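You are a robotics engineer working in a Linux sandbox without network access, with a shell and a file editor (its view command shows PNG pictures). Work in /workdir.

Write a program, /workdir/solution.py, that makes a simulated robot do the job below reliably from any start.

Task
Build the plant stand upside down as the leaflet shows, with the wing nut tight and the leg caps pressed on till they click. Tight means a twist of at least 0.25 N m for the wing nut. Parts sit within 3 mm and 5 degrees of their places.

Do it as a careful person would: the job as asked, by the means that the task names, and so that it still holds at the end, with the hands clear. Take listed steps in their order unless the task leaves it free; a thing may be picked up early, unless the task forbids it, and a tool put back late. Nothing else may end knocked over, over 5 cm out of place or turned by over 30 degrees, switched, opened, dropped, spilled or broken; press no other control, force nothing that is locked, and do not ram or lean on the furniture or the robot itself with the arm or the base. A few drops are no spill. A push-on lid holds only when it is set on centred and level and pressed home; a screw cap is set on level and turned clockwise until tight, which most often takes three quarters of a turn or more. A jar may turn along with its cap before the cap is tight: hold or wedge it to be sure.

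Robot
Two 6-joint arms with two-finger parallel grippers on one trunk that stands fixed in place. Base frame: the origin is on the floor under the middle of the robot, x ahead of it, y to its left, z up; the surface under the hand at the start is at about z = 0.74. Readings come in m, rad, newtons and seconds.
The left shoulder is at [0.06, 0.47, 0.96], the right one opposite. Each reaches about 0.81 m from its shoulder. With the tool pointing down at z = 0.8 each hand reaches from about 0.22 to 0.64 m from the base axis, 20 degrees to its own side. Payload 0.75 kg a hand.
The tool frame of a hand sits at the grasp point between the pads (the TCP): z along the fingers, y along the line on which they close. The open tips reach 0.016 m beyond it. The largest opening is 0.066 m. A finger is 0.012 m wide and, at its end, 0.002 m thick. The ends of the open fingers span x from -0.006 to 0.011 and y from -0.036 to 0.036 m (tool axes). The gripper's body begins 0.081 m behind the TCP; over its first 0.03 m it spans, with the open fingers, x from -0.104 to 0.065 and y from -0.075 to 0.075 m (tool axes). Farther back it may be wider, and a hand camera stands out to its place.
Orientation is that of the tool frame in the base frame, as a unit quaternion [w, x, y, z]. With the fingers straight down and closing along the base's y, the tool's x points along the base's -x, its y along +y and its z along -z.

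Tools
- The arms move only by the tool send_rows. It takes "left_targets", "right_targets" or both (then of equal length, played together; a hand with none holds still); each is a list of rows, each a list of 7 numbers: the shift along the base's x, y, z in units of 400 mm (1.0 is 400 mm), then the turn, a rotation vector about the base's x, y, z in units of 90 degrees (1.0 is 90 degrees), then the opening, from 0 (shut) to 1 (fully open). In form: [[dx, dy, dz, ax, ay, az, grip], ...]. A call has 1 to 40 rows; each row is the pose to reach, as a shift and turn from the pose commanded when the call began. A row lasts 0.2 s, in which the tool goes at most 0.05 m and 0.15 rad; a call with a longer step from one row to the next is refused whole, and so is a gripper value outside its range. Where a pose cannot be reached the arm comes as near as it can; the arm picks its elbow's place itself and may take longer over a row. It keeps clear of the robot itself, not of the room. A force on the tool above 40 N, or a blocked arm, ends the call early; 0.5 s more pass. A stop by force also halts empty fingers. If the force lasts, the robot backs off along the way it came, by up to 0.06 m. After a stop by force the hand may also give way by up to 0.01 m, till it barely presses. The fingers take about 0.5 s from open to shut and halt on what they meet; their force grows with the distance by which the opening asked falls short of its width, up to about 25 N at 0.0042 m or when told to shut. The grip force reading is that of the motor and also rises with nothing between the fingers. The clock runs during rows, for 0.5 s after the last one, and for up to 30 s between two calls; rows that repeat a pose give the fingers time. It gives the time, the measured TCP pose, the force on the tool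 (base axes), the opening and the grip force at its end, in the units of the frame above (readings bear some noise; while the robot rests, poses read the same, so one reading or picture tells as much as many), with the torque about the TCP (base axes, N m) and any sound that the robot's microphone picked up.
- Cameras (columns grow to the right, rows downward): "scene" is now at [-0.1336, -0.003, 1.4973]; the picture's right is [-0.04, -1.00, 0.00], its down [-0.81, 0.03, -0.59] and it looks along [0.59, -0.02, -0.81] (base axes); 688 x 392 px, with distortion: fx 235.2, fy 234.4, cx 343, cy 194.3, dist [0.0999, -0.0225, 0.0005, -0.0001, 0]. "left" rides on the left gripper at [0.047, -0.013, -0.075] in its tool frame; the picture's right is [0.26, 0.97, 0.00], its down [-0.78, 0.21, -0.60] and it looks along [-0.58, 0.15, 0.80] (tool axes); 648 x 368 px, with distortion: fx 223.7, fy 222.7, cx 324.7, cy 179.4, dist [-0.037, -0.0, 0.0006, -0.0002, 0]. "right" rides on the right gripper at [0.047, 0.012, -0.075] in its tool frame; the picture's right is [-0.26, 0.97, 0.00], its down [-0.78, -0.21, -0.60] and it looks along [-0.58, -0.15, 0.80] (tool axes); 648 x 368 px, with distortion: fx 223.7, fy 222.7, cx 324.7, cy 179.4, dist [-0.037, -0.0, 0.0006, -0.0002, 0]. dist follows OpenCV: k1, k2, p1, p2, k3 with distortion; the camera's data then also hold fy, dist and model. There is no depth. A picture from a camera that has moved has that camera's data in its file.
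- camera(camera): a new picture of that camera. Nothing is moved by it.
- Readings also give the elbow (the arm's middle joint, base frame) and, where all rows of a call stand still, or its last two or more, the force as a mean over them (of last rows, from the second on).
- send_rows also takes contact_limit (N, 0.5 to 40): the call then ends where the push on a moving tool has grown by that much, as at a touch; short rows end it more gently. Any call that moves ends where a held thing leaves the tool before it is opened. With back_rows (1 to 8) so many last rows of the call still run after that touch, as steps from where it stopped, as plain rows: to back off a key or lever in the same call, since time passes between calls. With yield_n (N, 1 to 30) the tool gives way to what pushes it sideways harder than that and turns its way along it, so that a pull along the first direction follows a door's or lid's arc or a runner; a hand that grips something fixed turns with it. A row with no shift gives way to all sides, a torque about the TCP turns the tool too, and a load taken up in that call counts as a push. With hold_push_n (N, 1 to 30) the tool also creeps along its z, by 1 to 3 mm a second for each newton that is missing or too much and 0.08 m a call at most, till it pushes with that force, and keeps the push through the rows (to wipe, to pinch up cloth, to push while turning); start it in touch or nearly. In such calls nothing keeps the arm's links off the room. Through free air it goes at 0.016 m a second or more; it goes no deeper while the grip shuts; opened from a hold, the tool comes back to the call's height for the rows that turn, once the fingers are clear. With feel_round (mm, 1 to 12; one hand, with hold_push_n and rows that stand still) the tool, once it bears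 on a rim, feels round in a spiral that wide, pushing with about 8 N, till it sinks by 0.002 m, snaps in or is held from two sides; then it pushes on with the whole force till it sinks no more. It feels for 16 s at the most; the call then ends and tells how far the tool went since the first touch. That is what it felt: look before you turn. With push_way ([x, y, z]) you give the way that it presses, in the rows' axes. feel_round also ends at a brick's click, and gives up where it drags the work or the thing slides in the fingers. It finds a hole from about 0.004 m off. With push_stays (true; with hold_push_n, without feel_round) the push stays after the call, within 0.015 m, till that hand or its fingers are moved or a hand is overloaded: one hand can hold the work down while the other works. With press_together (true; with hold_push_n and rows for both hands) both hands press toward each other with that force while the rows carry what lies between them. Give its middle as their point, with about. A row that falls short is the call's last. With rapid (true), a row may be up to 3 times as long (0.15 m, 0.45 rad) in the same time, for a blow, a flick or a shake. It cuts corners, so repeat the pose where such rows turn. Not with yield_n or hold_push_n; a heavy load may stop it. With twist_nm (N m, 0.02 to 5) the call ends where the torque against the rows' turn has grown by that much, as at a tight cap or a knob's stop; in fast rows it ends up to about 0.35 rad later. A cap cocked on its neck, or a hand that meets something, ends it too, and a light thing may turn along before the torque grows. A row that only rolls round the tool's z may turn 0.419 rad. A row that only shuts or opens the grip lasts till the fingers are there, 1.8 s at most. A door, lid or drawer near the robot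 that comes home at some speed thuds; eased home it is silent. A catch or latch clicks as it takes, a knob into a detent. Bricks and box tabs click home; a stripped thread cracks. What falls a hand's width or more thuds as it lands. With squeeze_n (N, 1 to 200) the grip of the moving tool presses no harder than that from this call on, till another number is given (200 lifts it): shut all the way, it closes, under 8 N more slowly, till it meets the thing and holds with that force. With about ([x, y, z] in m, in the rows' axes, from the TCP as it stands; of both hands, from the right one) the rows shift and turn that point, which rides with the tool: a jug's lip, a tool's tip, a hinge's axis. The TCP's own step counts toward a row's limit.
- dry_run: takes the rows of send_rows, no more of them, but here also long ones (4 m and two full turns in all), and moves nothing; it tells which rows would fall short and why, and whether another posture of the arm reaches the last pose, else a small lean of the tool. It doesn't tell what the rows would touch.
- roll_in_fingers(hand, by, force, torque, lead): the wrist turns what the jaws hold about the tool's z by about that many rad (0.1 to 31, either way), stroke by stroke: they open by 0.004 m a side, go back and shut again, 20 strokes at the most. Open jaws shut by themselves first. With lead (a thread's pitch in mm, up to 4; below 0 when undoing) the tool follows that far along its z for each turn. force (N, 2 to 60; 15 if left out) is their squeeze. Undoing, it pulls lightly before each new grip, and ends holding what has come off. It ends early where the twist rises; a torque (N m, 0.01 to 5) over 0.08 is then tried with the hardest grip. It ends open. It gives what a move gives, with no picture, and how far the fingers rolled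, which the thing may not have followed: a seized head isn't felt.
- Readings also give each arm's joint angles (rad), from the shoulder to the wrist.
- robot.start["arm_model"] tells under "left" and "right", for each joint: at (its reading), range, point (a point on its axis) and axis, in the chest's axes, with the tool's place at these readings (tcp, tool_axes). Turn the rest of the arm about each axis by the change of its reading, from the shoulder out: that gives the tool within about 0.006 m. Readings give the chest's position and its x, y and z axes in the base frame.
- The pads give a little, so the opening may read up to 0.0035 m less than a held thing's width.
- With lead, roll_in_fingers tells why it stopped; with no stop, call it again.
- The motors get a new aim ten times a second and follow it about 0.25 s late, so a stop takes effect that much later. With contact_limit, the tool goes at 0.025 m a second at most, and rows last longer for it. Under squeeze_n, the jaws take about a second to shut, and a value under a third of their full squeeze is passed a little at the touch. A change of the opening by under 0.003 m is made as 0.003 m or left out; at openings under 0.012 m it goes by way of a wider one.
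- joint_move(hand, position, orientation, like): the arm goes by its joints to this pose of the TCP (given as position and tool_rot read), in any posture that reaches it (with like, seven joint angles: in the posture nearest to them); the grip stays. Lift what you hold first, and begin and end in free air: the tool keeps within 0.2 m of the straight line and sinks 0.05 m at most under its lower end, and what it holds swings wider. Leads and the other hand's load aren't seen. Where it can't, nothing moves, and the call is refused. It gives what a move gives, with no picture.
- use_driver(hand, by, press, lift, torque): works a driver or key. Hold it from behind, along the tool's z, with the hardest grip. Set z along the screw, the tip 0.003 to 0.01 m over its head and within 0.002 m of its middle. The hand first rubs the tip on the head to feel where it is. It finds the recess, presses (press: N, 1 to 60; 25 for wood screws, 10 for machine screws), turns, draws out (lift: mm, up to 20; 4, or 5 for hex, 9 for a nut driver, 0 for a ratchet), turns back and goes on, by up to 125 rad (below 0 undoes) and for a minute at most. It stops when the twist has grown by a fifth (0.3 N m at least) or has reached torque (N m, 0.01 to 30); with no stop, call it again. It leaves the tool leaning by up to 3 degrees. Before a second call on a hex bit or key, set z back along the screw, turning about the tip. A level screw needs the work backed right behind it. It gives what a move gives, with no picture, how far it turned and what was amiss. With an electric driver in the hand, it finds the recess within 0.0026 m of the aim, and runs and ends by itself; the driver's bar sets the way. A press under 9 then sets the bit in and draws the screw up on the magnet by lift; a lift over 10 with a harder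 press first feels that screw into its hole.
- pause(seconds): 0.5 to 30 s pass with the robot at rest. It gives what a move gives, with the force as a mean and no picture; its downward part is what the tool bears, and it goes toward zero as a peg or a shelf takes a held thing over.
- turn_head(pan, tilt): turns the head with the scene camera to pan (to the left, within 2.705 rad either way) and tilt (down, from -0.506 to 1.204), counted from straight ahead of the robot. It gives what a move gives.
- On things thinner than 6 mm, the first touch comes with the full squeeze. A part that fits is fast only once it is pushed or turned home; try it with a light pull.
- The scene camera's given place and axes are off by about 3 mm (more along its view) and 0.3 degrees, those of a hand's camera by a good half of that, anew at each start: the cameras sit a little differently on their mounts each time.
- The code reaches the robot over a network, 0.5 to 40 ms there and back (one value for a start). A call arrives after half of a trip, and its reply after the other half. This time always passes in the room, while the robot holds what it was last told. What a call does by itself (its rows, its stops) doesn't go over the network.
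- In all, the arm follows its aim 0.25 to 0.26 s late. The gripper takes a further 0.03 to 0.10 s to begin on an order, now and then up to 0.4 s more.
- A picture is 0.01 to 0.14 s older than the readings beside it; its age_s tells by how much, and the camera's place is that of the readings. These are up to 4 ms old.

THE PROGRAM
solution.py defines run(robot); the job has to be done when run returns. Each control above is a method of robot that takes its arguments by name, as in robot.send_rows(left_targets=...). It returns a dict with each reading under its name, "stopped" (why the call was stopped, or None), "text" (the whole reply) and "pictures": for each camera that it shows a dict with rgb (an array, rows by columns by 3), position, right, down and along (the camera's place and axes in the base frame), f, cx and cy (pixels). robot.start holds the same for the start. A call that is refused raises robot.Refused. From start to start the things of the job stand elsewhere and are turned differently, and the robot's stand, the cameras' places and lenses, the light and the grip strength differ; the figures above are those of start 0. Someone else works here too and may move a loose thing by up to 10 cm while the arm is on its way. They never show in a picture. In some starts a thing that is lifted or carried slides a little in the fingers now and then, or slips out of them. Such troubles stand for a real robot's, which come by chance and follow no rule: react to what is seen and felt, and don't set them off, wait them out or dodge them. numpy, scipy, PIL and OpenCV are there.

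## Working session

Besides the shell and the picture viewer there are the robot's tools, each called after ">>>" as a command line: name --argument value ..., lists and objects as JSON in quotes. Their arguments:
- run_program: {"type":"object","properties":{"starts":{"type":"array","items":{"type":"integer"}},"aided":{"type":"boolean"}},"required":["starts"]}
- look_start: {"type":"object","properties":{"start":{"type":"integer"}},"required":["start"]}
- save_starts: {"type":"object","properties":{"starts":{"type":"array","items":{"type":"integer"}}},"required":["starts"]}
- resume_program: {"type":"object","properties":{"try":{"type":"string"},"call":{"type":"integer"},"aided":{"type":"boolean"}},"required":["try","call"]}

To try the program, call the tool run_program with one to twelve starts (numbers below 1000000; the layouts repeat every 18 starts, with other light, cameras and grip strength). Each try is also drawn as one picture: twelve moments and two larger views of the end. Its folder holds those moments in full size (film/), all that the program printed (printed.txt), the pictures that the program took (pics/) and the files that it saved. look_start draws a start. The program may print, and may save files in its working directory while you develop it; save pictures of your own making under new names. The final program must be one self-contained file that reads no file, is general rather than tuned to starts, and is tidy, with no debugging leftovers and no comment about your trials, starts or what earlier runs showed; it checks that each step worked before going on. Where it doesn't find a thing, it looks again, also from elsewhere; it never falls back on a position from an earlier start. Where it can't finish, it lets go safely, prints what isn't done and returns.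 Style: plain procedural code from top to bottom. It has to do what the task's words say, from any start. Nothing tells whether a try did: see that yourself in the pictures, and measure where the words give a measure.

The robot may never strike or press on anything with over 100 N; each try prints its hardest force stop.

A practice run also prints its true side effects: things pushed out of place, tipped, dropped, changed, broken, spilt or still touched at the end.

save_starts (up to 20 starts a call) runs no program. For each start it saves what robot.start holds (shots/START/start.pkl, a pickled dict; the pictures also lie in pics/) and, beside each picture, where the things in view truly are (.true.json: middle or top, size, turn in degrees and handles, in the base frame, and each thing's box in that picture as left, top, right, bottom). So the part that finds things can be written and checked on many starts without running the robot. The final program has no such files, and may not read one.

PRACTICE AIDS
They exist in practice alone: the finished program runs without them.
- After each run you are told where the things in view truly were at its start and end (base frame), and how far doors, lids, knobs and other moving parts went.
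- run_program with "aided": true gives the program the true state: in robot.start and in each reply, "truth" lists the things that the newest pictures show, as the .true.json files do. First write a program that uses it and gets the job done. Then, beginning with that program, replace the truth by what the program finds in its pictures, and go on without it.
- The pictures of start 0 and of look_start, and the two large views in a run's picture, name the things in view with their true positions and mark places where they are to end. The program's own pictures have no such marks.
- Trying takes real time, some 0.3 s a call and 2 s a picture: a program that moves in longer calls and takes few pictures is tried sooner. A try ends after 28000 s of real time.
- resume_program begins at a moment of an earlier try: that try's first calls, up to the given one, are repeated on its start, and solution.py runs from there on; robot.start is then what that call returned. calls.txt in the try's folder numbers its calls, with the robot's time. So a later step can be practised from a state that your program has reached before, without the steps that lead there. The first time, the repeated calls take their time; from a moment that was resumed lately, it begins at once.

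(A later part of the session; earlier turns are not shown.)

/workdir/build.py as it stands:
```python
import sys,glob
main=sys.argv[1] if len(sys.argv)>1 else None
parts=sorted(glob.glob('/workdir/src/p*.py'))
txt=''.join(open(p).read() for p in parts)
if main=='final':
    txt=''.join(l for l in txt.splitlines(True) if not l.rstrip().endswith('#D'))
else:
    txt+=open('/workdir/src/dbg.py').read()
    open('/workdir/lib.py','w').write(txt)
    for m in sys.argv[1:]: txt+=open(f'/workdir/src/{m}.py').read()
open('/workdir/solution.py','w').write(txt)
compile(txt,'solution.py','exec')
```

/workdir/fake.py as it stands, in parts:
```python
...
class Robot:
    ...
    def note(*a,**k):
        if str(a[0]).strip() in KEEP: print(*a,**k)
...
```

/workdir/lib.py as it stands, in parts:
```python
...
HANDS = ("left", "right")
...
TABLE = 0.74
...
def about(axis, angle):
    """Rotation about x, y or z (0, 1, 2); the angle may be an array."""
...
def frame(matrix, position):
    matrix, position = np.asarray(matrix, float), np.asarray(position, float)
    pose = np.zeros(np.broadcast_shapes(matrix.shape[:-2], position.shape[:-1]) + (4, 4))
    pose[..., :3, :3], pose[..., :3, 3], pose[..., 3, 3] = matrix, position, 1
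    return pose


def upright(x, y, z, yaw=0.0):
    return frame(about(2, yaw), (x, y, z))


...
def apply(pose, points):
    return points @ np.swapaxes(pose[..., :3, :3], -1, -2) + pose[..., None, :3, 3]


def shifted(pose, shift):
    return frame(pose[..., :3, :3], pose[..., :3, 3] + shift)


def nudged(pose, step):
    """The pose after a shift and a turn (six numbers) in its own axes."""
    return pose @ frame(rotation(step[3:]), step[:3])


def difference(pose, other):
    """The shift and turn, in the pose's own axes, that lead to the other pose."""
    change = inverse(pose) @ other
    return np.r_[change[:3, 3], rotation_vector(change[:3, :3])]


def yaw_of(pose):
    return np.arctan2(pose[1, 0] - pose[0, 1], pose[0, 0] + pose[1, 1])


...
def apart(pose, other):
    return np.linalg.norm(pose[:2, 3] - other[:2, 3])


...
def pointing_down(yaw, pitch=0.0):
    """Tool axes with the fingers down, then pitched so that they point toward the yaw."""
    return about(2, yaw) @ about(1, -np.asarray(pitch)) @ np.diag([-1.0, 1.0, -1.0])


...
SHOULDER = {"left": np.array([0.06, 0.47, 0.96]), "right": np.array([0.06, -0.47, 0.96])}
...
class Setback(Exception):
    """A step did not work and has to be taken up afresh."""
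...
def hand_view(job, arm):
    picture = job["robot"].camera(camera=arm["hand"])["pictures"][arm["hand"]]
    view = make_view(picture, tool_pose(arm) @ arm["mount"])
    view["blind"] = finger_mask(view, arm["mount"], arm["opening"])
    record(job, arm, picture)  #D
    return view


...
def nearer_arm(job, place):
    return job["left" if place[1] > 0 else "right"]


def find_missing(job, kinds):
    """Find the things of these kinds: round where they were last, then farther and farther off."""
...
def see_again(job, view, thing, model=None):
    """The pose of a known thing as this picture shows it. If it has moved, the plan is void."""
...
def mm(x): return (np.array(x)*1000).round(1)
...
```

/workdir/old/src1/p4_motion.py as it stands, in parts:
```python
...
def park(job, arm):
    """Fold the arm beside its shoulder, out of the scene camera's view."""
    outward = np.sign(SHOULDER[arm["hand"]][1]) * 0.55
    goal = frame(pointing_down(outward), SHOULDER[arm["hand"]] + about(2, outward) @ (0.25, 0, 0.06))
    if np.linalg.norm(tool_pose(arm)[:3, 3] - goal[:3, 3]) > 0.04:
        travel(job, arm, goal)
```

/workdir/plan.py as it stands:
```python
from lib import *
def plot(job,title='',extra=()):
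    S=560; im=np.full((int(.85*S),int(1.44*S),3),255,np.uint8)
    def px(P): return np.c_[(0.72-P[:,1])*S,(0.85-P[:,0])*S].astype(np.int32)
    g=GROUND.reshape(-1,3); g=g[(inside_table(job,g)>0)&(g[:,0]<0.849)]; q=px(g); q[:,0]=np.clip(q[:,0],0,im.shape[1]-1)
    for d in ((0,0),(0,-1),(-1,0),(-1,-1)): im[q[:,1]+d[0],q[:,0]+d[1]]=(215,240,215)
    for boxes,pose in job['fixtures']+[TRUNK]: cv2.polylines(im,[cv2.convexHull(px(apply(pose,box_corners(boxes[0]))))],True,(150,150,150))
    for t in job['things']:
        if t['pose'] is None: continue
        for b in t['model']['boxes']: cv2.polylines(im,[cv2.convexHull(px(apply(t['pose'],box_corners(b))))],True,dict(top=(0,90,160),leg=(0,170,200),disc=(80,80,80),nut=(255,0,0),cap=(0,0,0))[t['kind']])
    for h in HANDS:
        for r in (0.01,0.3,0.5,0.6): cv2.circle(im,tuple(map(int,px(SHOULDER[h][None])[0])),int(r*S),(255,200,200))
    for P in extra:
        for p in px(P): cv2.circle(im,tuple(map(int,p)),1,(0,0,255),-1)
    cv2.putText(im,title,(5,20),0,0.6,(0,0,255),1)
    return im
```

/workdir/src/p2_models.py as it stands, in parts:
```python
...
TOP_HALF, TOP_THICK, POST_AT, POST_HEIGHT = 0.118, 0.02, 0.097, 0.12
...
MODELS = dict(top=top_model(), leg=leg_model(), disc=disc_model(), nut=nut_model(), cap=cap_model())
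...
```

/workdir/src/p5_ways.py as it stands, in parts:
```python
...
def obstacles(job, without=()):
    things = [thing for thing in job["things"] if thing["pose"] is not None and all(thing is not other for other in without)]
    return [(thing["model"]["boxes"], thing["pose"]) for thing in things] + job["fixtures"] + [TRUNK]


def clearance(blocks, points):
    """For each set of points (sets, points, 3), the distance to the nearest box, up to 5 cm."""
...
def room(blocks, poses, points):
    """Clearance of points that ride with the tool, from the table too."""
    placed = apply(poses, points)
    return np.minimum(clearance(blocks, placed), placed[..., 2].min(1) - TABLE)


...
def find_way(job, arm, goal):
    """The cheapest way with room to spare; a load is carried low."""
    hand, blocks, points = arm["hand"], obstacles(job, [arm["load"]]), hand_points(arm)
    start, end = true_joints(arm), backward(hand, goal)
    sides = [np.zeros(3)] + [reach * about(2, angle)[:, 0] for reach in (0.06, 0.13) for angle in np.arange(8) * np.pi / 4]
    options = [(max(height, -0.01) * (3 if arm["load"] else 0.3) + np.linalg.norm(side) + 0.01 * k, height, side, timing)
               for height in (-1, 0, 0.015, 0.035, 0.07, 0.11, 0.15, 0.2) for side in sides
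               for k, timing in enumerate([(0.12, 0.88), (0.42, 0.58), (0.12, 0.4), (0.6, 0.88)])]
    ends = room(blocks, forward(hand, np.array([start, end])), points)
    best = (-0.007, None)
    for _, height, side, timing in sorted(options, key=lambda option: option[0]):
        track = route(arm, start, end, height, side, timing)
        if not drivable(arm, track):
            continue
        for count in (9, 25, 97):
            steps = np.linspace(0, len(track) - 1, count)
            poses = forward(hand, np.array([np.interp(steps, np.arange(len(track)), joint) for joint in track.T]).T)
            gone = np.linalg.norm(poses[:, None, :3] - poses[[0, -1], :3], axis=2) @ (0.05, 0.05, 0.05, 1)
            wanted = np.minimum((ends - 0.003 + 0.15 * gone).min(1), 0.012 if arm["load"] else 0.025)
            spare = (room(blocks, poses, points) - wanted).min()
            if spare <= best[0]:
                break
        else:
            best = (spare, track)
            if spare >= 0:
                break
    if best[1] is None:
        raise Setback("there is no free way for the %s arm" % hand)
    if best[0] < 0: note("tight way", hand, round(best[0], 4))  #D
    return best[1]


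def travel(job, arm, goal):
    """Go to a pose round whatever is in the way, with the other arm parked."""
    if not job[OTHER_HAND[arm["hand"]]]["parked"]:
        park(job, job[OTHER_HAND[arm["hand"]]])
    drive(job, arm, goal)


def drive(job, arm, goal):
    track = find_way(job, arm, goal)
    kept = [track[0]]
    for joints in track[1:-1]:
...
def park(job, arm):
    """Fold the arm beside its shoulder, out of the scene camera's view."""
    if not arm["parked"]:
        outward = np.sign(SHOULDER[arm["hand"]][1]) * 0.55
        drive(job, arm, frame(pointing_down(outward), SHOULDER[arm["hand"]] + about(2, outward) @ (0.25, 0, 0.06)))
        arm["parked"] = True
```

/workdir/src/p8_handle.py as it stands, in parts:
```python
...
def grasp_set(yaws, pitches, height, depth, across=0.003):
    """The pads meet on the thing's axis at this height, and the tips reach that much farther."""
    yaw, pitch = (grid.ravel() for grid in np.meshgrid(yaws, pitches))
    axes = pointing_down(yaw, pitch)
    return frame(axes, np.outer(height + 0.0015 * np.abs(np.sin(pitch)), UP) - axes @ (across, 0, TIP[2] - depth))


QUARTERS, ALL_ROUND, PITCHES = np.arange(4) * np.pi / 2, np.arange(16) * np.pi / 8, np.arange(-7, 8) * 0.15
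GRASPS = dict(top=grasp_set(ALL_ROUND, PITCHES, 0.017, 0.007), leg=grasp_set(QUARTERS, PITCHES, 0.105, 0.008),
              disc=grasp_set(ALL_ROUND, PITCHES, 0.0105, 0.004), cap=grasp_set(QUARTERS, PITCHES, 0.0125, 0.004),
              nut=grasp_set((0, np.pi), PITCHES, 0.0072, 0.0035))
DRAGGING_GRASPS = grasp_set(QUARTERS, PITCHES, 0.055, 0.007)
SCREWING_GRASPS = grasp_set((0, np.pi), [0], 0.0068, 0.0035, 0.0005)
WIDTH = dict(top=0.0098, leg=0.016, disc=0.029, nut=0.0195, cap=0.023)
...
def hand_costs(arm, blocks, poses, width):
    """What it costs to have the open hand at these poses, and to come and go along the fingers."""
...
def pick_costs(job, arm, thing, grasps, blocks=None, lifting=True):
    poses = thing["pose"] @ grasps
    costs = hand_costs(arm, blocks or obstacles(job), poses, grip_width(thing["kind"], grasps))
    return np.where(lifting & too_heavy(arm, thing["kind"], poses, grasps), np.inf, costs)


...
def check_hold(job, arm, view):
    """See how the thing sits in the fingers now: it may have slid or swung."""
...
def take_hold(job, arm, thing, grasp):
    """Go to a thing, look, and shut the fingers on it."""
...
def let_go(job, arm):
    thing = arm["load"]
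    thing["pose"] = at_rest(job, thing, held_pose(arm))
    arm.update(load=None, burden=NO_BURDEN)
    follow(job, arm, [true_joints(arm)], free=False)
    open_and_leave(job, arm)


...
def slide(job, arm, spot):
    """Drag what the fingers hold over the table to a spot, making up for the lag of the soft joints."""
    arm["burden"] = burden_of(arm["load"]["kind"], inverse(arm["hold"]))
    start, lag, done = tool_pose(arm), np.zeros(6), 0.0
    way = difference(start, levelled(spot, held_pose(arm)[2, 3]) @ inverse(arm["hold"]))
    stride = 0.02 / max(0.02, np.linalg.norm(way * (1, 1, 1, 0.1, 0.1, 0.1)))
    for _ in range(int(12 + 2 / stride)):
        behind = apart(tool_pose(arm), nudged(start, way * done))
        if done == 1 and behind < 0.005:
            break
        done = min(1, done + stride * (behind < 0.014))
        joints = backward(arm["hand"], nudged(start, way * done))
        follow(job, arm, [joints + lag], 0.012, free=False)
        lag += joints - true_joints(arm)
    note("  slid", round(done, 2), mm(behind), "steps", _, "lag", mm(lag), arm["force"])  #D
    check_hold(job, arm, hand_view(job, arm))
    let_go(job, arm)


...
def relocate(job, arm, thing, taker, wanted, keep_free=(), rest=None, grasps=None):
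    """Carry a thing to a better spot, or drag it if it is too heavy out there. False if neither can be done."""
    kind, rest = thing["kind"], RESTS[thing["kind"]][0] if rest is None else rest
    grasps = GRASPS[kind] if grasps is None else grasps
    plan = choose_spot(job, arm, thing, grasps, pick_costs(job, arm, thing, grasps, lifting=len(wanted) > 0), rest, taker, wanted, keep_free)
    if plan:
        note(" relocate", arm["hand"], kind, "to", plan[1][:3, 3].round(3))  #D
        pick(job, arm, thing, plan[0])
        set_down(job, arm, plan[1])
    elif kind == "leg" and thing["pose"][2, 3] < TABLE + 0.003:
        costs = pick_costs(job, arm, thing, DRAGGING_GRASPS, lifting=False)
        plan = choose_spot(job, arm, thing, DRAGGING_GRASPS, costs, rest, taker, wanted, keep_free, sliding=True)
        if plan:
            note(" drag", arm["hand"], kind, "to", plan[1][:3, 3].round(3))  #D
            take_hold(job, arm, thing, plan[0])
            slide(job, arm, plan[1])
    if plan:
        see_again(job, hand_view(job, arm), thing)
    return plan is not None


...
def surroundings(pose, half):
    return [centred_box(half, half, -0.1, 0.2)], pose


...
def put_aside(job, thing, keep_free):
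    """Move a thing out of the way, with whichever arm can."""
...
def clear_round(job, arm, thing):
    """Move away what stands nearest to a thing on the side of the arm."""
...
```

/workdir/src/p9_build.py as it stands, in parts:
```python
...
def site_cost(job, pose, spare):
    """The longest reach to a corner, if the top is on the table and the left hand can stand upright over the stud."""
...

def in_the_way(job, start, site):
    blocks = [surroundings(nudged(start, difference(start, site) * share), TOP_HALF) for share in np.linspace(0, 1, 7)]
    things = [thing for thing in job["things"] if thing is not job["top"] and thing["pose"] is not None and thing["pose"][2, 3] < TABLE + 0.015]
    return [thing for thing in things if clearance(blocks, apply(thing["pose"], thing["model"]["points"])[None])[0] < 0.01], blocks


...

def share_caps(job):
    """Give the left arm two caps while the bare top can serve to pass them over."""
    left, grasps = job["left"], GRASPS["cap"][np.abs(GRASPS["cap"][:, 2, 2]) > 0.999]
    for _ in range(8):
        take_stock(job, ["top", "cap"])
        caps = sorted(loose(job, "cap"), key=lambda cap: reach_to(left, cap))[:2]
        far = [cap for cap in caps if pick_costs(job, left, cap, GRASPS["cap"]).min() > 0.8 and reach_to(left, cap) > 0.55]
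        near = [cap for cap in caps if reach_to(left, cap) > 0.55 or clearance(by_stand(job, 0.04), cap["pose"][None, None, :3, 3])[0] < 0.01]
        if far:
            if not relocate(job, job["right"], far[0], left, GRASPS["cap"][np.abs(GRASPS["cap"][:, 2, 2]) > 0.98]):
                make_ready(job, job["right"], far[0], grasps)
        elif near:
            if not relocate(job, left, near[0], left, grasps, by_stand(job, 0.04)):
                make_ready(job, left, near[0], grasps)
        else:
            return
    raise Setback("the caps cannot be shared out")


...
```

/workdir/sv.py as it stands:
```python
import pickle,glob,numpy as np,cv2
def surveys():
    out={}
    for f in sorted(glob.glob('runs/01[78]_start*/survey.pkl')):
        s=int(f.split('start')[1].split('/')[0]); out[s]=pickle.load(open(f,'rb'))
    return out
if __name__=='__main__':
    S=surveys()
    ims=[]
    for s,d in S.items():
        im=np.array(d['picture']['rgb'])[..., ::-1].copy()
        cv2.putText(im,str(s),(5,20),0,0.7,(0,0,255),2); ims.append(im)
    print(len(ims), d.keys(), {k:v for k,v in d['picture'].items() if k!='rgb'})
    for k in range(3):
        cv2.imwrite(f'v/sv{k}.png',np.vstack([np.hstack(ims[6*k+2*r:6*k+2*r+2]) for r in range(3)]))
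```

```bash
cd /workdir && python - <<'EOF'
p='src/p5_ways.py'; s=open(p).read()
s=s.replace("best = (-0.007, None)","best = (-0.75, None)")
s=s.replace("spare = (room(blocks, poses, points) - wanted).min()","spare = ((room(blocks, poses, points) - wanted) / np.maximum(wanted, 0.008)).min()")
s=s.replace('''    if best[1] is None:
        raise Setback("there is no free way for the %s arm" % hand)
    if best[0] < 0: note("tight way", hand, round(best[0], 4))  #D
    return best[1]
''','''    if best[0] < 0: note("tight way", hand, round(best[0], 2))  #D
    return best
''')
s=s.replace('''"""The cheapest way with room to spare; a load is carried low."""''','''"""The cheapest way with room to spare, or else the roomiest, with the share of room it lacks. A load is carried low."""''')
s=s.replace('''    drive(job, arm, goal)


def drive(job, arm, goal):
    track = find_way(job, arm, goal)
''','''    spare, track = find_way(job, arm, goal)
    if spare < -0.3 and not arm["load"] and not arm["parked"]:
        park(job, arm)
        spare, track = find_way(job, arm, goal)
    drive(job, arm, track)


def drive(job, arm, track):
    if track is None:
        raise Setback("there is no free way for the %s arm" % arm["hand"])
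''')
s=s.replace('''        drive(job, arm, frame(pointing_down(outward), SHOULDER[arm["hand"]] + about(2, outward) @ (0.25, 0, 0.06)))''',
'''        goal = frame(pointing_down(outward), SHOULDER[arm["hand"]] + about(2, outward) @ (0.25, 0, 0.06))
        drive(job, arm, find_way(job, arm, goal)[1])''')
open(p,'w').write(s)

p='src/p8_handle.py'; s=open(p).read()
s=s.replace('''DRAGGING_GRASPS = grasp_set(QUARTERS, PITCHES, 0.055, 0.007)''','''DRAGGING_GRASPS = np.concatenate([grasp_set(QUARTERS, PITCHES, 0.055, 0.007),
                                  shifted(grasp_set(QUARTERS[::2], PITCHES, 0.0115, 0.004), (0.072, 0, 0)),
                                  shifted(grasp_set(QUARTERS[1::2], PITCHES, 0.0115, 0.004), (0, 0.072, 0))])''')
s=s.replace('''    note("  slid", round(done, 2), mm(behind), "steps", _, "lag", mm(lag), arm["force"])  #D
    check_hold(job, arm, hand_view(job, arm))
    let_go(job, arm)
''','''    note("  slid", round(done, 2), mm(behind), "steps", _, "lag", mm(lag), arm["force"])  #D
    check_hold(job, arm, hand_view(job, arm))
''')
s=s.replace('''            slide(job, arm, plan[1])
''','''            slide(job, arm, plan[1])
            let_go(job, arm)
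''')
open(p,'w').write(s)

p='src/p9_build.py'; s=open(p).read()
a=s.index('def in_the_way('); b=s.index('def share_caps(')
s=s[:a]+'''def swept(way):
    """The room that the top takes along a way through these poses."""
    return [surroundings(nudged(start, difference(start, end) * share), TOP_HALF)
            for start, end in zip(way, way[1:]) for share in np.linspace(0, 1, 2 + int(apart(start, end) / 0.025))]


def in_the_way(job, way):
    things = [thing for thing in job["things"] if thing is not job["top"] and thing["pose"] is not None and thing["pose"][2, 3] < TABLE + 0.015]
    points = np.array([apply(thing["pose"], np.resize(thing["model"]["points"], MODELS["leg"]["points"].shape)) for thing in things])
    return [thing for thing, gap in zip(things, clearance(swept(way), points)) if gap < 0.01] if things else []


def best_way(job, immovable):
    """A straight or angled way for the top to a good site, with few things to clear off; None if it may stay."""
    start = job["top"]["pose"]
    sites = [upright(x, y, start[2, 3], yaw_of(start)) for x in np.arange(0.35, 0.52, 0.01) for y in np.arange(-0.04, 0.15, 0.01)]
    costs = np.array([site_cost(job, site, 0.012) + 0.05 * apart(site, start) for site in sites])
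    best = site_cost(job, start, 0) - (0.06 if job["built"] else 0.018), None
    for k in np.argsort(costs)[:80]:
        shift = (sites[k] - start)[:3, 3]
        for bends in ([], [shifted(start, shift * (1, 0, 0))], [shifted(start, shift * (0, 1, 0))]):
            way, cost = [start] + bends + [sites[k]], costs[k] + 0.002 * len(bends)
            if cost < best[0]:
                cost += sum(np.inf if any(thing is other for other in immovable) else 0.008 for thing in in_the_way(job, way))
                best = min(best, (cost, way), key=lambda option: option[0])
    if np.isinf(best[0]):
        raise Setback("the way for the top cannot be cleared")
    return best[1]


def place_top(job):
    """Draw the top by its stud to where both arms can work on it."""
    top, immovable = job["top"], []
    for _ in range(10):
        find_missing(job, ["top"])
        way = best_way(job, immovable)
        if way is None:
            return
        blockers = in_the_way(job, way)
        note("site", way[-1][:2, 3], len(way), round(site_cost(job, way[-1], 0.012), 3), "now", round(site_cost(job, top["pose"], 0), 3), [thing["kind"] for thing in blockers])  #D
        if blockers:
            if not any(put_aside(job, thing, swept(way) + [surroundings(way[-1], TOP_HALF + 0.04)]) for thing in blockers):
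                immovable += blockers[:1]
            continue
        costs = [pick_costs(job, job[hand], top, GRASPS["top"])
                 + sum(hand_costs(job[hand], obstacles(job, [top]), pose @ GRASPS["top"], WIDTH["top"]) for pose in way[1:]) for hand in HANDS]
        if np.isinf(costs).all():
            clear_round(job, nearer_arm(job, top["pose"][:3, 3]), top)
            continue
        which, grasp = np.unravel_index(np.argmin(costs), np.shape(costs))
        arm = job[HANDS[which]]
        take_hold(job, arm, top, GRASPS["top"][grasp])
        for pose in way[1:]:
            slide(job, arm, pose)
        let_go(job, arm)
        see_again(job, hand_view(job, arm), top)
    raise Setback("the top does not stay in its place")


'''+s[b:]
open(p,'w').write(s)
EOF
python build.py xrun; (timeout 560 python fake.py 18 19 20 21 22 23 24 25 26 > v/f1.txt 2>&1 &  timeout 560 python fake.py 27 28 29 30 31 32 33 34 35 > v/f2.txt 2>&1; wait); cat v/f1.txt v/f2.txt | grep -v "bring\|relocate.*cap" | cut -c1-150
```

```text
# 18
site [0.39 0.  ] 2 0.607 now inf ['leg', 'leg']
 relocate left leg to [0.419 0.323 0.74 ]
site [0.39 0.  ] 2 0.607 now inf ['leg']
 relocate left leg to [0.382 0.476 0.74 ]
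site [0.39 0.  ] 2 0.607 now inf []
tight way right -0.51
time 17 calls 218
# 19
site [0.38 0.01] 3 0.56 now inf ['leg']
 relocate left leg to [0.349 0.338 0.74 ]
site [0.38 0.01] 3 0.56 now inf []
 relocate left nut to [0.344 0.316 0.74 ]
 relocate left disc to [0.54  0.344 0.74 ]
time 5 calls 98
# 20
site [0.43 0.03] 2 0.624 now inf ['leg']
 relocate left leg to [0.479 0.501 0.74 ]
site [0.43 0.03] 2 0.624 now inf []
 drag left leg to [0.537 0.248 0.74 ]
time 7 calls 219
# 21
site [0.39 0.03] 2 0.569 now inf ['leg']
 relocate left leg to [0.488 0.423 0.74 ]
site [0.39 0.03] 2 0.569 now inf []
 drag right leg to [ 0.552 -0.416  0.74 ]
tight way right -0.01
 relocate left nut to [0.596 0.344 0.74 ]
time 12 calls 228
# 22
site [0.4 0. ] 2 0.584 now inf ['leg', 'cap']
 relocate left leg to [0.532 0.41  0.74 ]
site [0.4 0. ] 2 0.584 now inf ['cap']
site [0.4 0. ] 2 0.584 now inf []
 relocate left nut to [0.54  0.344 0.74 ]
 drag left leg to [0.517 0.209 0.74 ]
time 10 calls 228
# 23
site [0.36 0.  ] 2 0.545 now 0.633 ['leg', 'leg']
 relocate right leg to [ 0.407 -0.342  0.74 ]
site [0.36 0.  ] 2 0.545 now 0.633 ['leg']
 relocate right leg to [ 0.533 -0.514  0.74 ]
site [0.36 0.  ] 2 0.545 now 0.633 []
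time 8 calls 216
# 24
site [0.37 0.  ] 2 0.552 now 0.572 []
time 6 calls 185
# 25
missing cap
site [0.4 0.1] 2 0.588 now 0.659 []
 relocate right leg to [ 0.51  -0.333  0.74 ]
time 7 calls 205
# 26
site [ 0.37 -0.01] 2 0.555 now 0.605 []
 drag right leg to [ 0.534 -0.283  0.74 ]
time 7 calls 206
# 27
site [0.37 0.01] 2 0.555 now inf ['leg', 'leg']
 relocate left leg to [0.336 0.31  0.74 ]
site [0.37 0.01] 2 0.555 now inf ['leg']
 relocate left leg to [0.474 0.294 0.74 ]
site [0.37 0.01] 2 0.555 now inf []
time 8 calls 217
# 28
site [0.41 0.05] 2 0.584 now inf ['leg']
 relocate left leg to [0.365 0.353 0.74 ]
site [0.41 0.05] 2 0.584 now inf []
 drag left leg to [0.547 0.497 0.74 ]
 drag right leg to [ 0.575 -0.421  0.74 ]
time 12 calls 237
# 29
site [0.36 0.  ] 2 0.547 now inf []
tight way left -0.49
tight way left -0.13
time 14 calls 198
# 30
site [0.4  0.04] 2 0.577 now inf []
 drag right leg to [ 0.525 -0.242  0.74 ]
time 8 calls 216
# 31
site [0.38 0.04] 2 0.563 now 0.592 []
 relocate left nut to [0.484 0.316 0.74 ]
time 7 calls 204
# 32
site [0.36 0.01] 3 0.547 now inf ['leg']
 relocate left leg to [0.446 0.406 0.74 ]
site [0.36 0.01] 3 0.547 now inf []
time 8 calls 213
# 33
site [ 0.37 -0.02] 2 0.554 now inf ['cap']
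site [ 0.37 -0.02] 2 0.554 now inf []
 drag left leg to [0.527 0.315 0.74 ]
tight way left -0.02
tight way left -0.0
 drag right leg to [ 0.525 -0.331  0.74 ]
time 17 calls 231
# 34
site [ 0.36 -0.01] 2 0.545 now 0.589 []
time 7 calls 195
# 35
site [ 0.38 -0.01] 2 0.579 now inf ['leg']
 relocate left leg to [0.395 0.383 0.74 ]
site [ 0.38 -0.01] 2 0.579 now inf []
 drag left leg to [0.59  0.408 0.74 ]
 relocate left nut to [0.568 0.288 0.74 ]
time 11 calls 236
```

```bash
cd /workdir && ls && wc -l src/*.py && python fake.py 19 2>&1 | tail -30
```

```text
X.pkl
a1.py
a2.py
a3.py
a4.py
a5.py
a6.py
a7.py
build.py
c1.py
c2.py
c3.py
c4.py
d1.pkl
d2.pkl
ds.py
e1.py
e2.py
e3.py
e4.py
e5.py
e6.py
exp_common.py
fake.py
fing.pkl
kin.py
lay.py
lib.py
models.py
mont.py
off.py
old
pics
plan.py
plot.py
runs
shots
solution.py
src
start0
sv.py
t1.py
t10.py
t11.py
t12.py
t13.py
t14.py
t15.py
t16.py
t17.py
t2.py
t3.py
t4.py
t5.py
t6.py
t6b.py
t7.py
t8.py
t9.py
v
vis.py
    44 src/dbg.py
   158 src/p1_geometry.py
   209 src/p2_models.py
   183 src/p3_vision.py
   169 src/p4_motion.py
   132 src/p5_ways.py
   121 src/p6_look.py
   217 src/p7_survey.py
   378 src/p8_handle.py
   521 src/p9_build.py
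    29 src/xlook.py
     8 src/xrun.py
  2169 total
# 19
site [0.38 0.01] 3 0.56 now inf ['leg']
 relocate left leg to [0.349 0.338 0.74 ]
site [0.38 0.01] 3 0.56 now inf []
 relocate right cap to [0.323 0.029 0.76 ]
 relocate right cap to [ 0.361 -0.047  0.76 ]
 relocate left cap to [0.316 0.232 0.74 ]
 relocate left cap to [0.484 0.4   0.74 ]
 bring left leg cost 1.91 torque 8.7 r 0.557
 relocate left nut to [0.344 0.316 0.74 ]
 relocate left disc to [0.54  0.344 0.74 ]
FAILED a leg the leg cannot be reached ['<module>', 'fit_leg', 'bring', 'fetch', 'make_ready', 'clear_round']
time 5 calls 98
```

```bash
cd /workdir && cat src/p8_handle.py
```

```text
# ---------------------------------------------------------------- choosing grasps
# A grasp is a tool pose in the frame of a thing. Costs are infinite for what cannot be done.

def grasp_set(yaws, pitches, height, depth, across=0.003):
    """The pads meet on the thing's axis at this height, and the tips reach that much farther."""
    yaw, pitch = (grid.ravel() for grid in np.meshgrid(yaws, pitches))
    axes = pointing_down(yaw, pitch)
    return frame(axes, np.outer(height + 0.0015 * np.abs(np.sin(pitch)), UP) - axes @ (across, 0, TIP[2] - depth))


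QUARTERS, ALL_ROUND, PITCHES = np.arange(4) * np.pi / 2, np.arange(16) * np.pi / 8, np.arange(-7, 8) * 0.15
GRASPS = dict(top=grasp_set(ALL_ROUND, PITCHES, 0.017, 0.007), leg=grasp_set(QUARTERS, PITCHES, 0.105, 0.008),
              disc=grasp_set(ALL_ROUND, PITCHES, 0.0105, 0.004), cap=grasp_set(QUARTERS, PITCHES, 0.0125, 0.004),
              nut=grasp_set((0, np.pi), PITCHES, 0.0072, 0.0035))
DRAGGING_GRASPS = np.concatenate([grasp_set(QUARTERS, PITCHES, 0.055, 0.007),
                                  shifted(grasp_set(QUARTERS[::2], PITCHES, 0.0115, 0.004), (0.072, 0, 0)),
                                  shifted(grasp_set(QUARTERS[1::2], PITCHES, 0.0115, 0.004), (0, 0.072, 0))])
SCREWING_GRASPS = grasp_set((0, np.pi), [0], 0.0068, 0.0035, 0.0005)
WIDTH = dict(top=0.0098, leg=0.016, disc=0.029, nut=0.0195, cap=0.023)
MASS = dict(top=0.0, leg=0.63, disc=0.06, nut=0.02, cap=0.01)
BALANCE = dict(leg=(0.02, 0.02, 0.03))
TIPPING_HEIGHT = dict(nut=0.0165, cap=CAP_HEIGHT / 2)
FINGER_ROOM, HOVER = 0.022, 0.045


def backed(poses, distance):
    return shifted(poses, -distance * poses[..., :3, 2])


def burden_of(kind, grasps):
    return MASS[kind], place_of(inverse(grasps), BALANCE.get(kind, (0, 0, 0)))


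def too_heavy(arm, kind, poses, grasps):
    """For tool poses with their grasps, whether the shoulder could not raise the thing there."""
    mass, centres = burden_of(kind, grasps)
    if mass < 0.3:
        return np.zeros(poses.shape[:-2], bool)
    return overloaded(arm["hand"], backward(arm["hand"], poses), (mass * 1.05, centres[..., None, :]))


def hand_costs(arm, blocks, poses, width):
    """What it costs to have the open hand at these poses, and to come and go along the fingers."""
    costs = np.full(len(poses), np.inf)
    able = reachable(arm, poses, 0.03) & reachable(arm, backed(poses, HOVER), 0.01)
    if able.any():
        poses, points = poses[able], gripper_points(min(FULL_OPENING, width + FINGER_ROOM))
        gap = np.min([clearance(blocks, apply(backed(poses, back), points)) for back in (0, HOVER / 2, HOVER)], 0)
        floor = apply(poses, points)[..., 2].min(1) - TABLE
        joints = backward(arm["hand"], poses) - arm["offsets"]
        cramp = np.maximum(0, 0.15 - np.minimum(joints - JOINT_LOW, JOINT_HIGH - joints)).sum(1)
        lean = np.arccos(np.clip(-poses[:, 2, 2], -1, 1))
        cost = 60 * np.maximum(0, 0.015 - gap) + 3 * cramp + 0.7 * lean + 0.05 * np.abs(joints[:, 5])
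        costs[able] = np.where((gap > 0.002) & (floor > 0.0012), cost, np.inf)
    return costs


def pick_costs(job, arm, thing, grasps, blocks=None, lifting=True):
    poses = thing["pose"] @ grasps
    costs = hand_costs(arm, blocks or obstacles(job), poses, grip_width(thing["kind"], grasps))
    return np.where(lifting & too_heavy(arm, thing["kind"], poses, grasps), np.inf, costs)


def grip_width(kind, grasps):
    """The nut is the wider when it is taken by the tips of its wings."""
    return 0.048 if kind == "nut" and np.all(np.abs(grasps[..., 0, 1]) > 0.7) else WIDTH[kind]


# ---------------------------------------------------------------- picking up and setting down

def held_pose(arm):
    return tool_pose(arm) @ arm["hold"]


def holding(arm):
    return abs(arm["opening"] - arm["width"] + 0.001) < (0.008 if arm["width"] > 0.04 else 0.0036)


def check_hold(job, arm, view):
    """See how the thing sits in the fingers now: it may have slid or swung."""
    kind, camera = arm["load"]["kind"], inverse(arm["mount"])
    tilt = 0.05 if kind in ("leg", "top") else 0.006
    prior = trust(0.003, 0.003, 0.003, tilt, tilt, 0.03)
    fit = refine(view, arm["load"]["model"], camera @ arm["hold"], prior)
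    if fit["share"] < 0.7:
        slides = [frame(about(1, swing), (0, 0, slide)) for slide in (0, 0.005, 0.01) for swing in np.linspace(-0.3, 0.3, 13)]
        pivot = frame(np.eye(3), TIP - (0, 0, 0.005))
        trials = [camera @ pivot @ slide @ inverse(pivot) @ arm["hold"] for slide in slides]
        fit = max([fit] + [refine(view, arm["load"]["model"], trial, prior) for trial in trials], key=merit)
    note("  hold", kind, fit["count"], round(fit["share"], 2), mm(difference(camera @ arm["hold"], fit["pose"]))) if VERBOSE or fit["share"] < 0.7 or np.abs(difference(camera @ arm["hold"], fit["pose"]) * (1, 1, 1, 0.1, 0.1, 0.1)).max() > 0.002 else 0  #D
    if not holding(arm):
        raise Setback("the %s has slipped" % kind)
    if fit["share"] > 0.5:
        arm["hold"] = arm["mount"] @ fit["pose"]
    return fit["share"] > 0.5


def take_hold(job, arm, thing, grasp):
    """Go to a thing, look, and shut the fingers on it."""
    arm["width"] = grip_width(thing["kind"], grasp)
    travel(job, arm, backed(thing["pose"] @ grasp, HOVER))
    set_opening(job, arm, arm["width"] + FINGER_ROOM)
    for _ in range(3):
        seen = see_again(job, hand_view(job, arm), thing)
        if tilt_of(thing["pose"]) < 1e-6:
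            seen = levelled(seen, seen[2, 3])
        if thing["kind"] == "disc":
            seen = seen @ upright(0, 0, 0, yaw_of(inverse(seen) @ tool_pose(arm) @ inverse(grasp)))
        change = difference(tool_pose(arm), backed(seen @ grasp, HOVER))
        if np.linalg.norm(change * (1, 1, 1, 0.05, 0.05, 0.05)) < 0.008:
            break
        if np.isinf(hand_costs(arm, obstacles(job), (thing["pose"] @ grasp)[None], arm["width"])[0]):
            raise Setback("the %s needs another grasp" % thing["kind"])
        glide(job, arm, backed(seen @ grasp, HOVER))
    glide(job, arm, backed(seen @ grasp, 0.003))
    settle(job, arm, seen @ grasp)
    set_opening(job, arm, 0)
    hold = inverse(tool_pose(arm)) @ seen
    note(" took", arm["hand"], thing["kind"], thing["pose"][:3, 3].round(3), "lean", round(np.arccos(-tool_pose(arm)[2, 2]), 2), "op", arm["opening"], mm(difference(hold @ grasp, np.eye(4))[:3]), "call", job["calls"])  #D
    if not holding(arm):
        open_and_leave(job, arm)
        raise Setback("the fingers missed the %s" % thing["kind"])
    arm.update(load=thing, hold=hold)


def raise_load(job, arm, height):
    """Lift straight up; where the shoulder is too weak, by the elbow."""
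    arm["burden"] = burden_of(arm["load"]["kind"], inverse(arm["hold"]))
    goal = shifted(tool_pose(arm), UP * height)
    if overloaded(arm["hand"], true_joints(arm), arm["burden"]):
        for _ in range(3):
            steer(job, arm, goal, TIP, 0.0001, 0.002)
    else:
        glide(job, arm, goal)


def pick(job, arm, thing, grasp):
    take_hold(job, arm, thing, grasp)
    raise_load(job, arm, 0.015)
    check_hold(job, arm, hand_view(job, arm))


def open_and_leave(job, arm):
    set_opening(job, arm, arm["width"] + FINGER_ROOM)
    glide(job, arm, backed(tool_pose(arm), HOVER))


def let_go(job, arm):
    thing = arm["load"]
    thing["pose"] = at_rest(job, thing, held_pose(arm))
    arm.update(load=None, burden=NO_BURDEN)
    follow(job, arm, [true_joints(arm)], free=False)
    open_and_leave(job, arm)


def set_down(job, arm, spot):
    travel(job, arm, shifted(spot, UP * 0.014) @ inverse(arm["hold"]))
    check_hold(job, arm, hand_view(job, arm))
    goal = shifted(spot, -UP * 0.002) @ inverse(arm["hold"])
    goal = shifted(goal, UP * max(0, support_height(job, spot[:3, 3]) - apply(goal, gripper_points(arm["opening"]))[:, 2].min()))
    glide(job, arm, goal, 0.008, free=False)
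    steer(job, arm, goal, TIP, free=False)
    let_go(job, arm)


def slide(job, arm, spot):
    """Drag what the fingers hold over the table to a spot, making up for the lag of the soft joints."""
    arm["burden"] = burden_of(arm["load"]["kind"], inverse(arm["hold"]))
    start, lag, done = tool_pose(arm), np.zeros(6), 0.0
    way = difference(start, levelled(spot, held_pose(arm)[2, 3]) @ inverse(arm["hold"]))
    stride = 0.02 / max(0.02, np.linalg.norm(way * (1, 1, 1, 0.1, 0.1, 0.1)))
    for _ in range(int(12 + 2 / stride)):
        behind = apart(tool_pose(arm), nudged(start, way * done))
        if done == 1 and behind < 0.005:
            break
        done = min(1, done + stride * (behind < 0.014))
        joints = backward(arm["hand"], nudged(start, way * done))
        follow(job, arm, [joints + lag], 0.012, free=False)
        lag += joints - true_joints(arm)
    note("  slid", round(done, 2), mm(behind), "steps", _, "lag", mm(lag), arm["force"])  #D
    check_hold(job, arm, hand_view(job, arm))


# ---------------------------------------------------------------- moving things to better places

def free_spots(job, thing, rest, keep_free, on_top):
    """Poses on the table, or on the bare top, at which a thing lying this way has room all round."""
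    places = GROUND[::7, ::7].reshape(-1, 3)
    size = np.linalg.norm((thing["model"]["points"] - thing["model"]["middle"])[:, :2], axis=1).max()
    places = places[(inside_table(job, places) > size + 0.02) & (places[:, 0] < 0.62)]
    ring = np.vstack([round_edge(0, 0, 0.01, radius, 16)[:, :3] for radius in (size, size / 2, 0)])
    places = places[clearance(obstacles(job, [thing]) + keep_free, places[:, None] + ring) > (0.012 if size > 0.04 else 0.028)]
    if on_top:
        raised = apply(job["top"]["pose"], round_edge(0, 0, 0, 0.06, 12)[:, :3])
        places = np.vstack([places, raised[clearance(obstacles(job, [thing, job["top"]]), raised[:, None] + ring) > 0.035]])
    tipped = shifted(rest, -place_of(rest, thing["model"]["middle"]) * (1, 1, 0))
    yaws = ALL_ROUND + yaw_of(thing["pose"])
    return (frame(about(2, yaws), places[:, None]) @ tipped).reshape(-1, 4, 4)


def sliding_room(job, arm, thing, grasp, spot):
    """The clearance on the straight way over the table."""
    start = thing["pose"] @ grasp
    poses = np.array([nudged(start, difference(start, spot @ grasp) * share) for share in np.linspace(0, 1, 16)])
    if not reachable(arm, poses).all():
        return -1.0
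    points = np.vstack([gripper_points(WIDTH[thing["kind"]]), apply(inverse(grasp), thing["model"]["points"])])
    gaps = clearance(obstacles(job, [thing]), apply(poses, points))
    return (gaps - min(gaps[0] - 0.002, 0.008)).min()


def choose_spot(job, arm, thing, grasps, costs, rest, taker, wanted, keep_free=(), sliding=False):
    """A grasp, and a spot from which the taker can then lift the thing with a wanted grasp."""
    kind, hand, middle = thing["kind"], arm["hand"], thing["model"]["middle"]
    order = np.argsort(costs)[:min(16, np.isfinite(costs).sum())]
    spots = free_spots(job, thing, rest, list(keep_free), taker is not arm and not job["built"] and kind != "leg")
    if len(order) == 0 or len(spots) == 0:
        return None
    grasps, costs, blocks = grasps[order], costs[order], obstacles(job, [thing])
    later = spots[:, None] @ wanted
    able = reachable(taker, later, 0.1)
    able[able] = ~too_heavy(taker, kind, shifted(later[able], UP * 0.02), wanted[np.nonzero(able)[1]])
    spots = spots[able.any(1) | (len(wanted) == 0)]
    before, after = backward(hand, thing["pose"] @ grasps), backward(hand, spots[:, None] @ grasps)
    places = place_of(spots, middle)
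    stretch = np.linalg.norm((places - SHOULDER[taker["hand"]])[:, :2], axis=1)
    total = costs + np.abs(after - before) @ (0, 0, 0, 0.1, 0.1, 0.6 if sliding else 0.1)
    total += (5 * np.linalg.norm(places - place_of(thing["pose"], middle), axis=1) + 6 * np.maximum(0, np.abs(stretch - 0.38) - 0.07))[:, None]
    total[~reachable(arm, spots[:, None] @ grasps, 0.05)] = np.inf
    if not sliding:
        total[too_heavy(arm, kind, thing["pose"] @ grasps, grasps) & (after[..., 1] < before[:, 1] + 0.03)] = np.inf
    best = np.argsort(total, axis=None)[:min(1500, np.isfinite(total).sum())]
    spot, grasp = np.unravel_index(best, total.shape)
    total = total.ravel()[best] + hand_costs(arm, blocks, spots[spot] @ grasps[grasp], grip_width(kind, grasps))
    for k in np.argsort(total)[:min(400, np.isfinite(total).sum())]:
        if sliding and sliding_room(job, arm, thing, grasps[grasp[k]], spots[spot[k]]) < 0:
            continue
        if len(wanted) == 0 or pick_costs(job, taker, dict(thing, pose=spots[spot[k]]), wanted, blocks).min() < 2:
            return grasps[grasp[k]], spots[spot[k]]
    return None


def relocate(job, arm, thing, taker, wanted, keep_free=(), rest=None, grasps=None):
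    """Carry a thing to a better spot, or drag it if it is too heavy out there. False if neither can be done."""
    kind, rest = thing["kind"], RESTS[thing["kind"]][0] if rest is None else rest
    grasps = GRASPS[kind] if grasps is None else grasps
    plan = choose_spot(job, arm, thing, grasps, pick_costs(job, arm, thing, grasps, lifting=len(wanted) > 0), rest, taker, wanted, keep_free)
    if plan:
        note(" relocate", arm["hand"], kind, "to", plan[1][:3, 3].round(3))  #D
        pick(job, arm, thing, plan[0])
        set_down(job, arm, plan[1])
    elif kind == "leg" and thing["pose"][2, 3] < TABLE + 0.003:
        costs = pick_costs(job, arm, thing, DRAGGING_GRASPS, lifting=False)
        plan = choose_spot(job, arm, thing, DRAGGING_GRASPS, costs, rest, taker, wanted, keep_free, sliding=True)
        if plan:
            note(" drag", arm["hand"], kind, "to", plan[1][:3, 3].round(3))  #D
            take_hold(job, arm, thing, plan[0])
            slide(job, arm, plan[1])
            let_go(job, arm)
    if plan:
        see_again(job, hand_view(job, arm), thing)
    return plan is not None


def loose(job, kind):
    return [thing for thing in job["things"] if thing["kind"] == kind and thing["pose"] is not None]


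def reach_to(arm, thing):
    return np.linalg.norm((thing["pose"][:3, 3] - SHOULDER[arm["hand"]])[:2])


def surroundings(pose, half):
    return [centred_box(half, half, -0.1, 0.2)], pose


def by_stand(job, margin=0.01):
    return [surroundings(job["top"]["pose"], TOP_HALF + margin)] if job["top"]["pose"] is not None else []


def put_aside(job, thing, keep_free):
    """Move a thing out of the way, with whichever arm can."""
    arm = nearer_arm(job, thing["pose"][:3, 3] + (0, 0.1 * (thing["kind"] == "cap"), 0))
    for arm in (arm, job[OTHER_HAND[arm["hand"]]]):
        if relocate(job, arm, thing, arm, GRASPS[thing["kind"]][np.abs(GRASPS[thing["kind"]][:, 2, 2]) > 0.999], keep_free):
            return True
    return False


def tipping_grasps(job, thing):
    """Grasps that close along the axis about which a fallen cap or nut has tipped: the nut by the tips of its wings."""
    pose = thing["pose"]
    yaw, pitch = (grid.ravel() for grid in np.meshgrid((-np.pi / 2, np.pi / 2), np.arange(-13, 20) * 0.05))
    axes = pointing_down(np.arctan2(pose[1, 0], pose[0, 0]) + yaw, pitch)
    poses = frame(axes, place_of(pose, UP * TIPPING_HEIGHT[thing["kind"]]) - axes @ (TIP - UP * 0.004))
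    floor = max(TABLE, apply(pose, thing["model"]["edges"][:, :3])[:, 2].min())
    lowest = apply(poses, gripper_points(0.03)[:4])[..., 2].min(1)
    return inverse(pose) @ shifted(poses, np.outer(np.maximum(0, floor + 0.0015 - lowest), UP))


def tip_over(job, arm, thing, rest):
    """Pick a thing up with the hand leaning one way and set it down with the hand leaning the other."""
    grasps = tipping_grasps(job, thing)
    able = apply(rest @ grasps, gripper_points(0.06))[..., 2].min(1) > 0.0015
    plan = choose_spot(job, arm, thing, grasps[able], pick_costs(job, arm, thing, grasps[able]), rest, arm, grasps[:0], by_stand(job))
    if plan:
        note(" tip", arm["hand"], thing["kind"], "to", plan[1][:3, 3].round(3))  #D
        pick(job, arm, thing, plan[0])
        set_down(job, arm, plan[1])
        thing["dropped"] = True
        lose(thing)
    return plan is not None, grasps, able


def set_upright(job, thing):
    """One move toward having a fallen cap or nut upright again: tip it, or take it to where that can be done."""
    kind, tilt = thing["kind"], np.arctan2(thing["pose"][2, 1], thing["pose"][2, 2]) % (2 * np.pi)
    arm = nearer_arm(job, thing["pose"][:3, 3])
    for arm in (arm, job[OTHER_HAND[arm["hand"]]]):
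        for turn in (1.45, 1.3):
            done, grasps, able = tip_over(job, arm, thing, lying(kind, 0, tilt - turn))
            if done:
                return
        if relocate(job, arm, thing, arm, grasps[able], by_stand(job), lying(kind, 0, tilt), grasps):
            return
    clear_round(job, arm, thing)


def take_stock(job, kinds):
    """Find the things of these kinds, and set up those that have fallen over."""
    for _ in range(6):
        find_missing(job, kinds)
        fallen = [thing for kind in kinds for thing in loose(job, kind) if tilt_of(thing["pose"]) > 1]
        if not fallen:
            return
        set_upright(job, fallen[0])
    raise Setback("the %s does not stand up" % fallen[0]["kind"])


def clear_round(job, arm, thing):
    """Move away what stands nearest to a thing on the side of the arm."""
    others = [near for near in job["things"] if near is not thing and near is not job["top"] and near["pose"] is not None]
    way = thing["pose"][:3, 3] + 0.06 * about(2, np.arctan2(*(SHOULDER[arm["hand"]] - thing["pose"][:3, 3])[1::-1]))[:, 0]
    for near in sorted(others, key=lambda near: np.linalg.norm(near["pose"][:3, 3] - way))[:3]:
        if np.linalg.norm(near["pose"][:3, 3] - way) < 0.17 and put_aside(job, near, by_stand(job) + [surroundings(upright(*way), 0.13)]):
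            return
    raise Setback("the %s cannot be reached" % thing["kind"])


def make_ready(job, arm, thing, wanted):
    """One move toward having a thing where this arm can lift it with a wanted grasp."""
    if relocate(job, arm, thing, arm, wanted, by_stand(job)):
        return
    if thing["pose"][2, 3] > TABLE + 0.003 and relocate(job, arm, thing, arm, wanted[:0], by_stand(job)):
        return
    if not relocate(job, job[OTHER_HAND[arm["hand"]]], thing, arm, GRASPS[thing["kind"]][::3]):
        clear_round(job, arm, thing)


def fetch(job, arm, kind, grasps, costs, place):
    """Pick up a loose part for a place, with one of these grasps, the costs of whose later use are given."""
    if np.isinf(costs).all():
        raise Setback("the place of the %s is out of reach" % kind)
    for _ in range(5):
        take_stock(job, ["top", kind])
        things = sorted(loose(job, kind), key=lambda thing: reach_to(arm, thing))
        on_stand = [thing for thing in things if thing["pose"][2, 3] > TABLE + 0.003]
        things = on_stand or things
        totals = np.array([costs + pick_costs(job, arm, thing, grasps, lifting=apart(thing["pose"], place) > 0.015)
                           + 2 * reach_to(arm, thing) for thing in things])
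        which, grasp = np.unravel_index(totals.argmin(), totals.shape)
        if np.isfinite(totals.min()) and costs[grasp] < costs.min() + 1.5:
            pick(job, arm, things[which], grasps[grasp])
            return grasp
        make_ready(job, arm, things[0], grasps[np.argsort(costs)[:min(8, (costs < costs.min() + 1).sum())]])
    raise Setback("the %s cannot be brought within reach" % kind)
```

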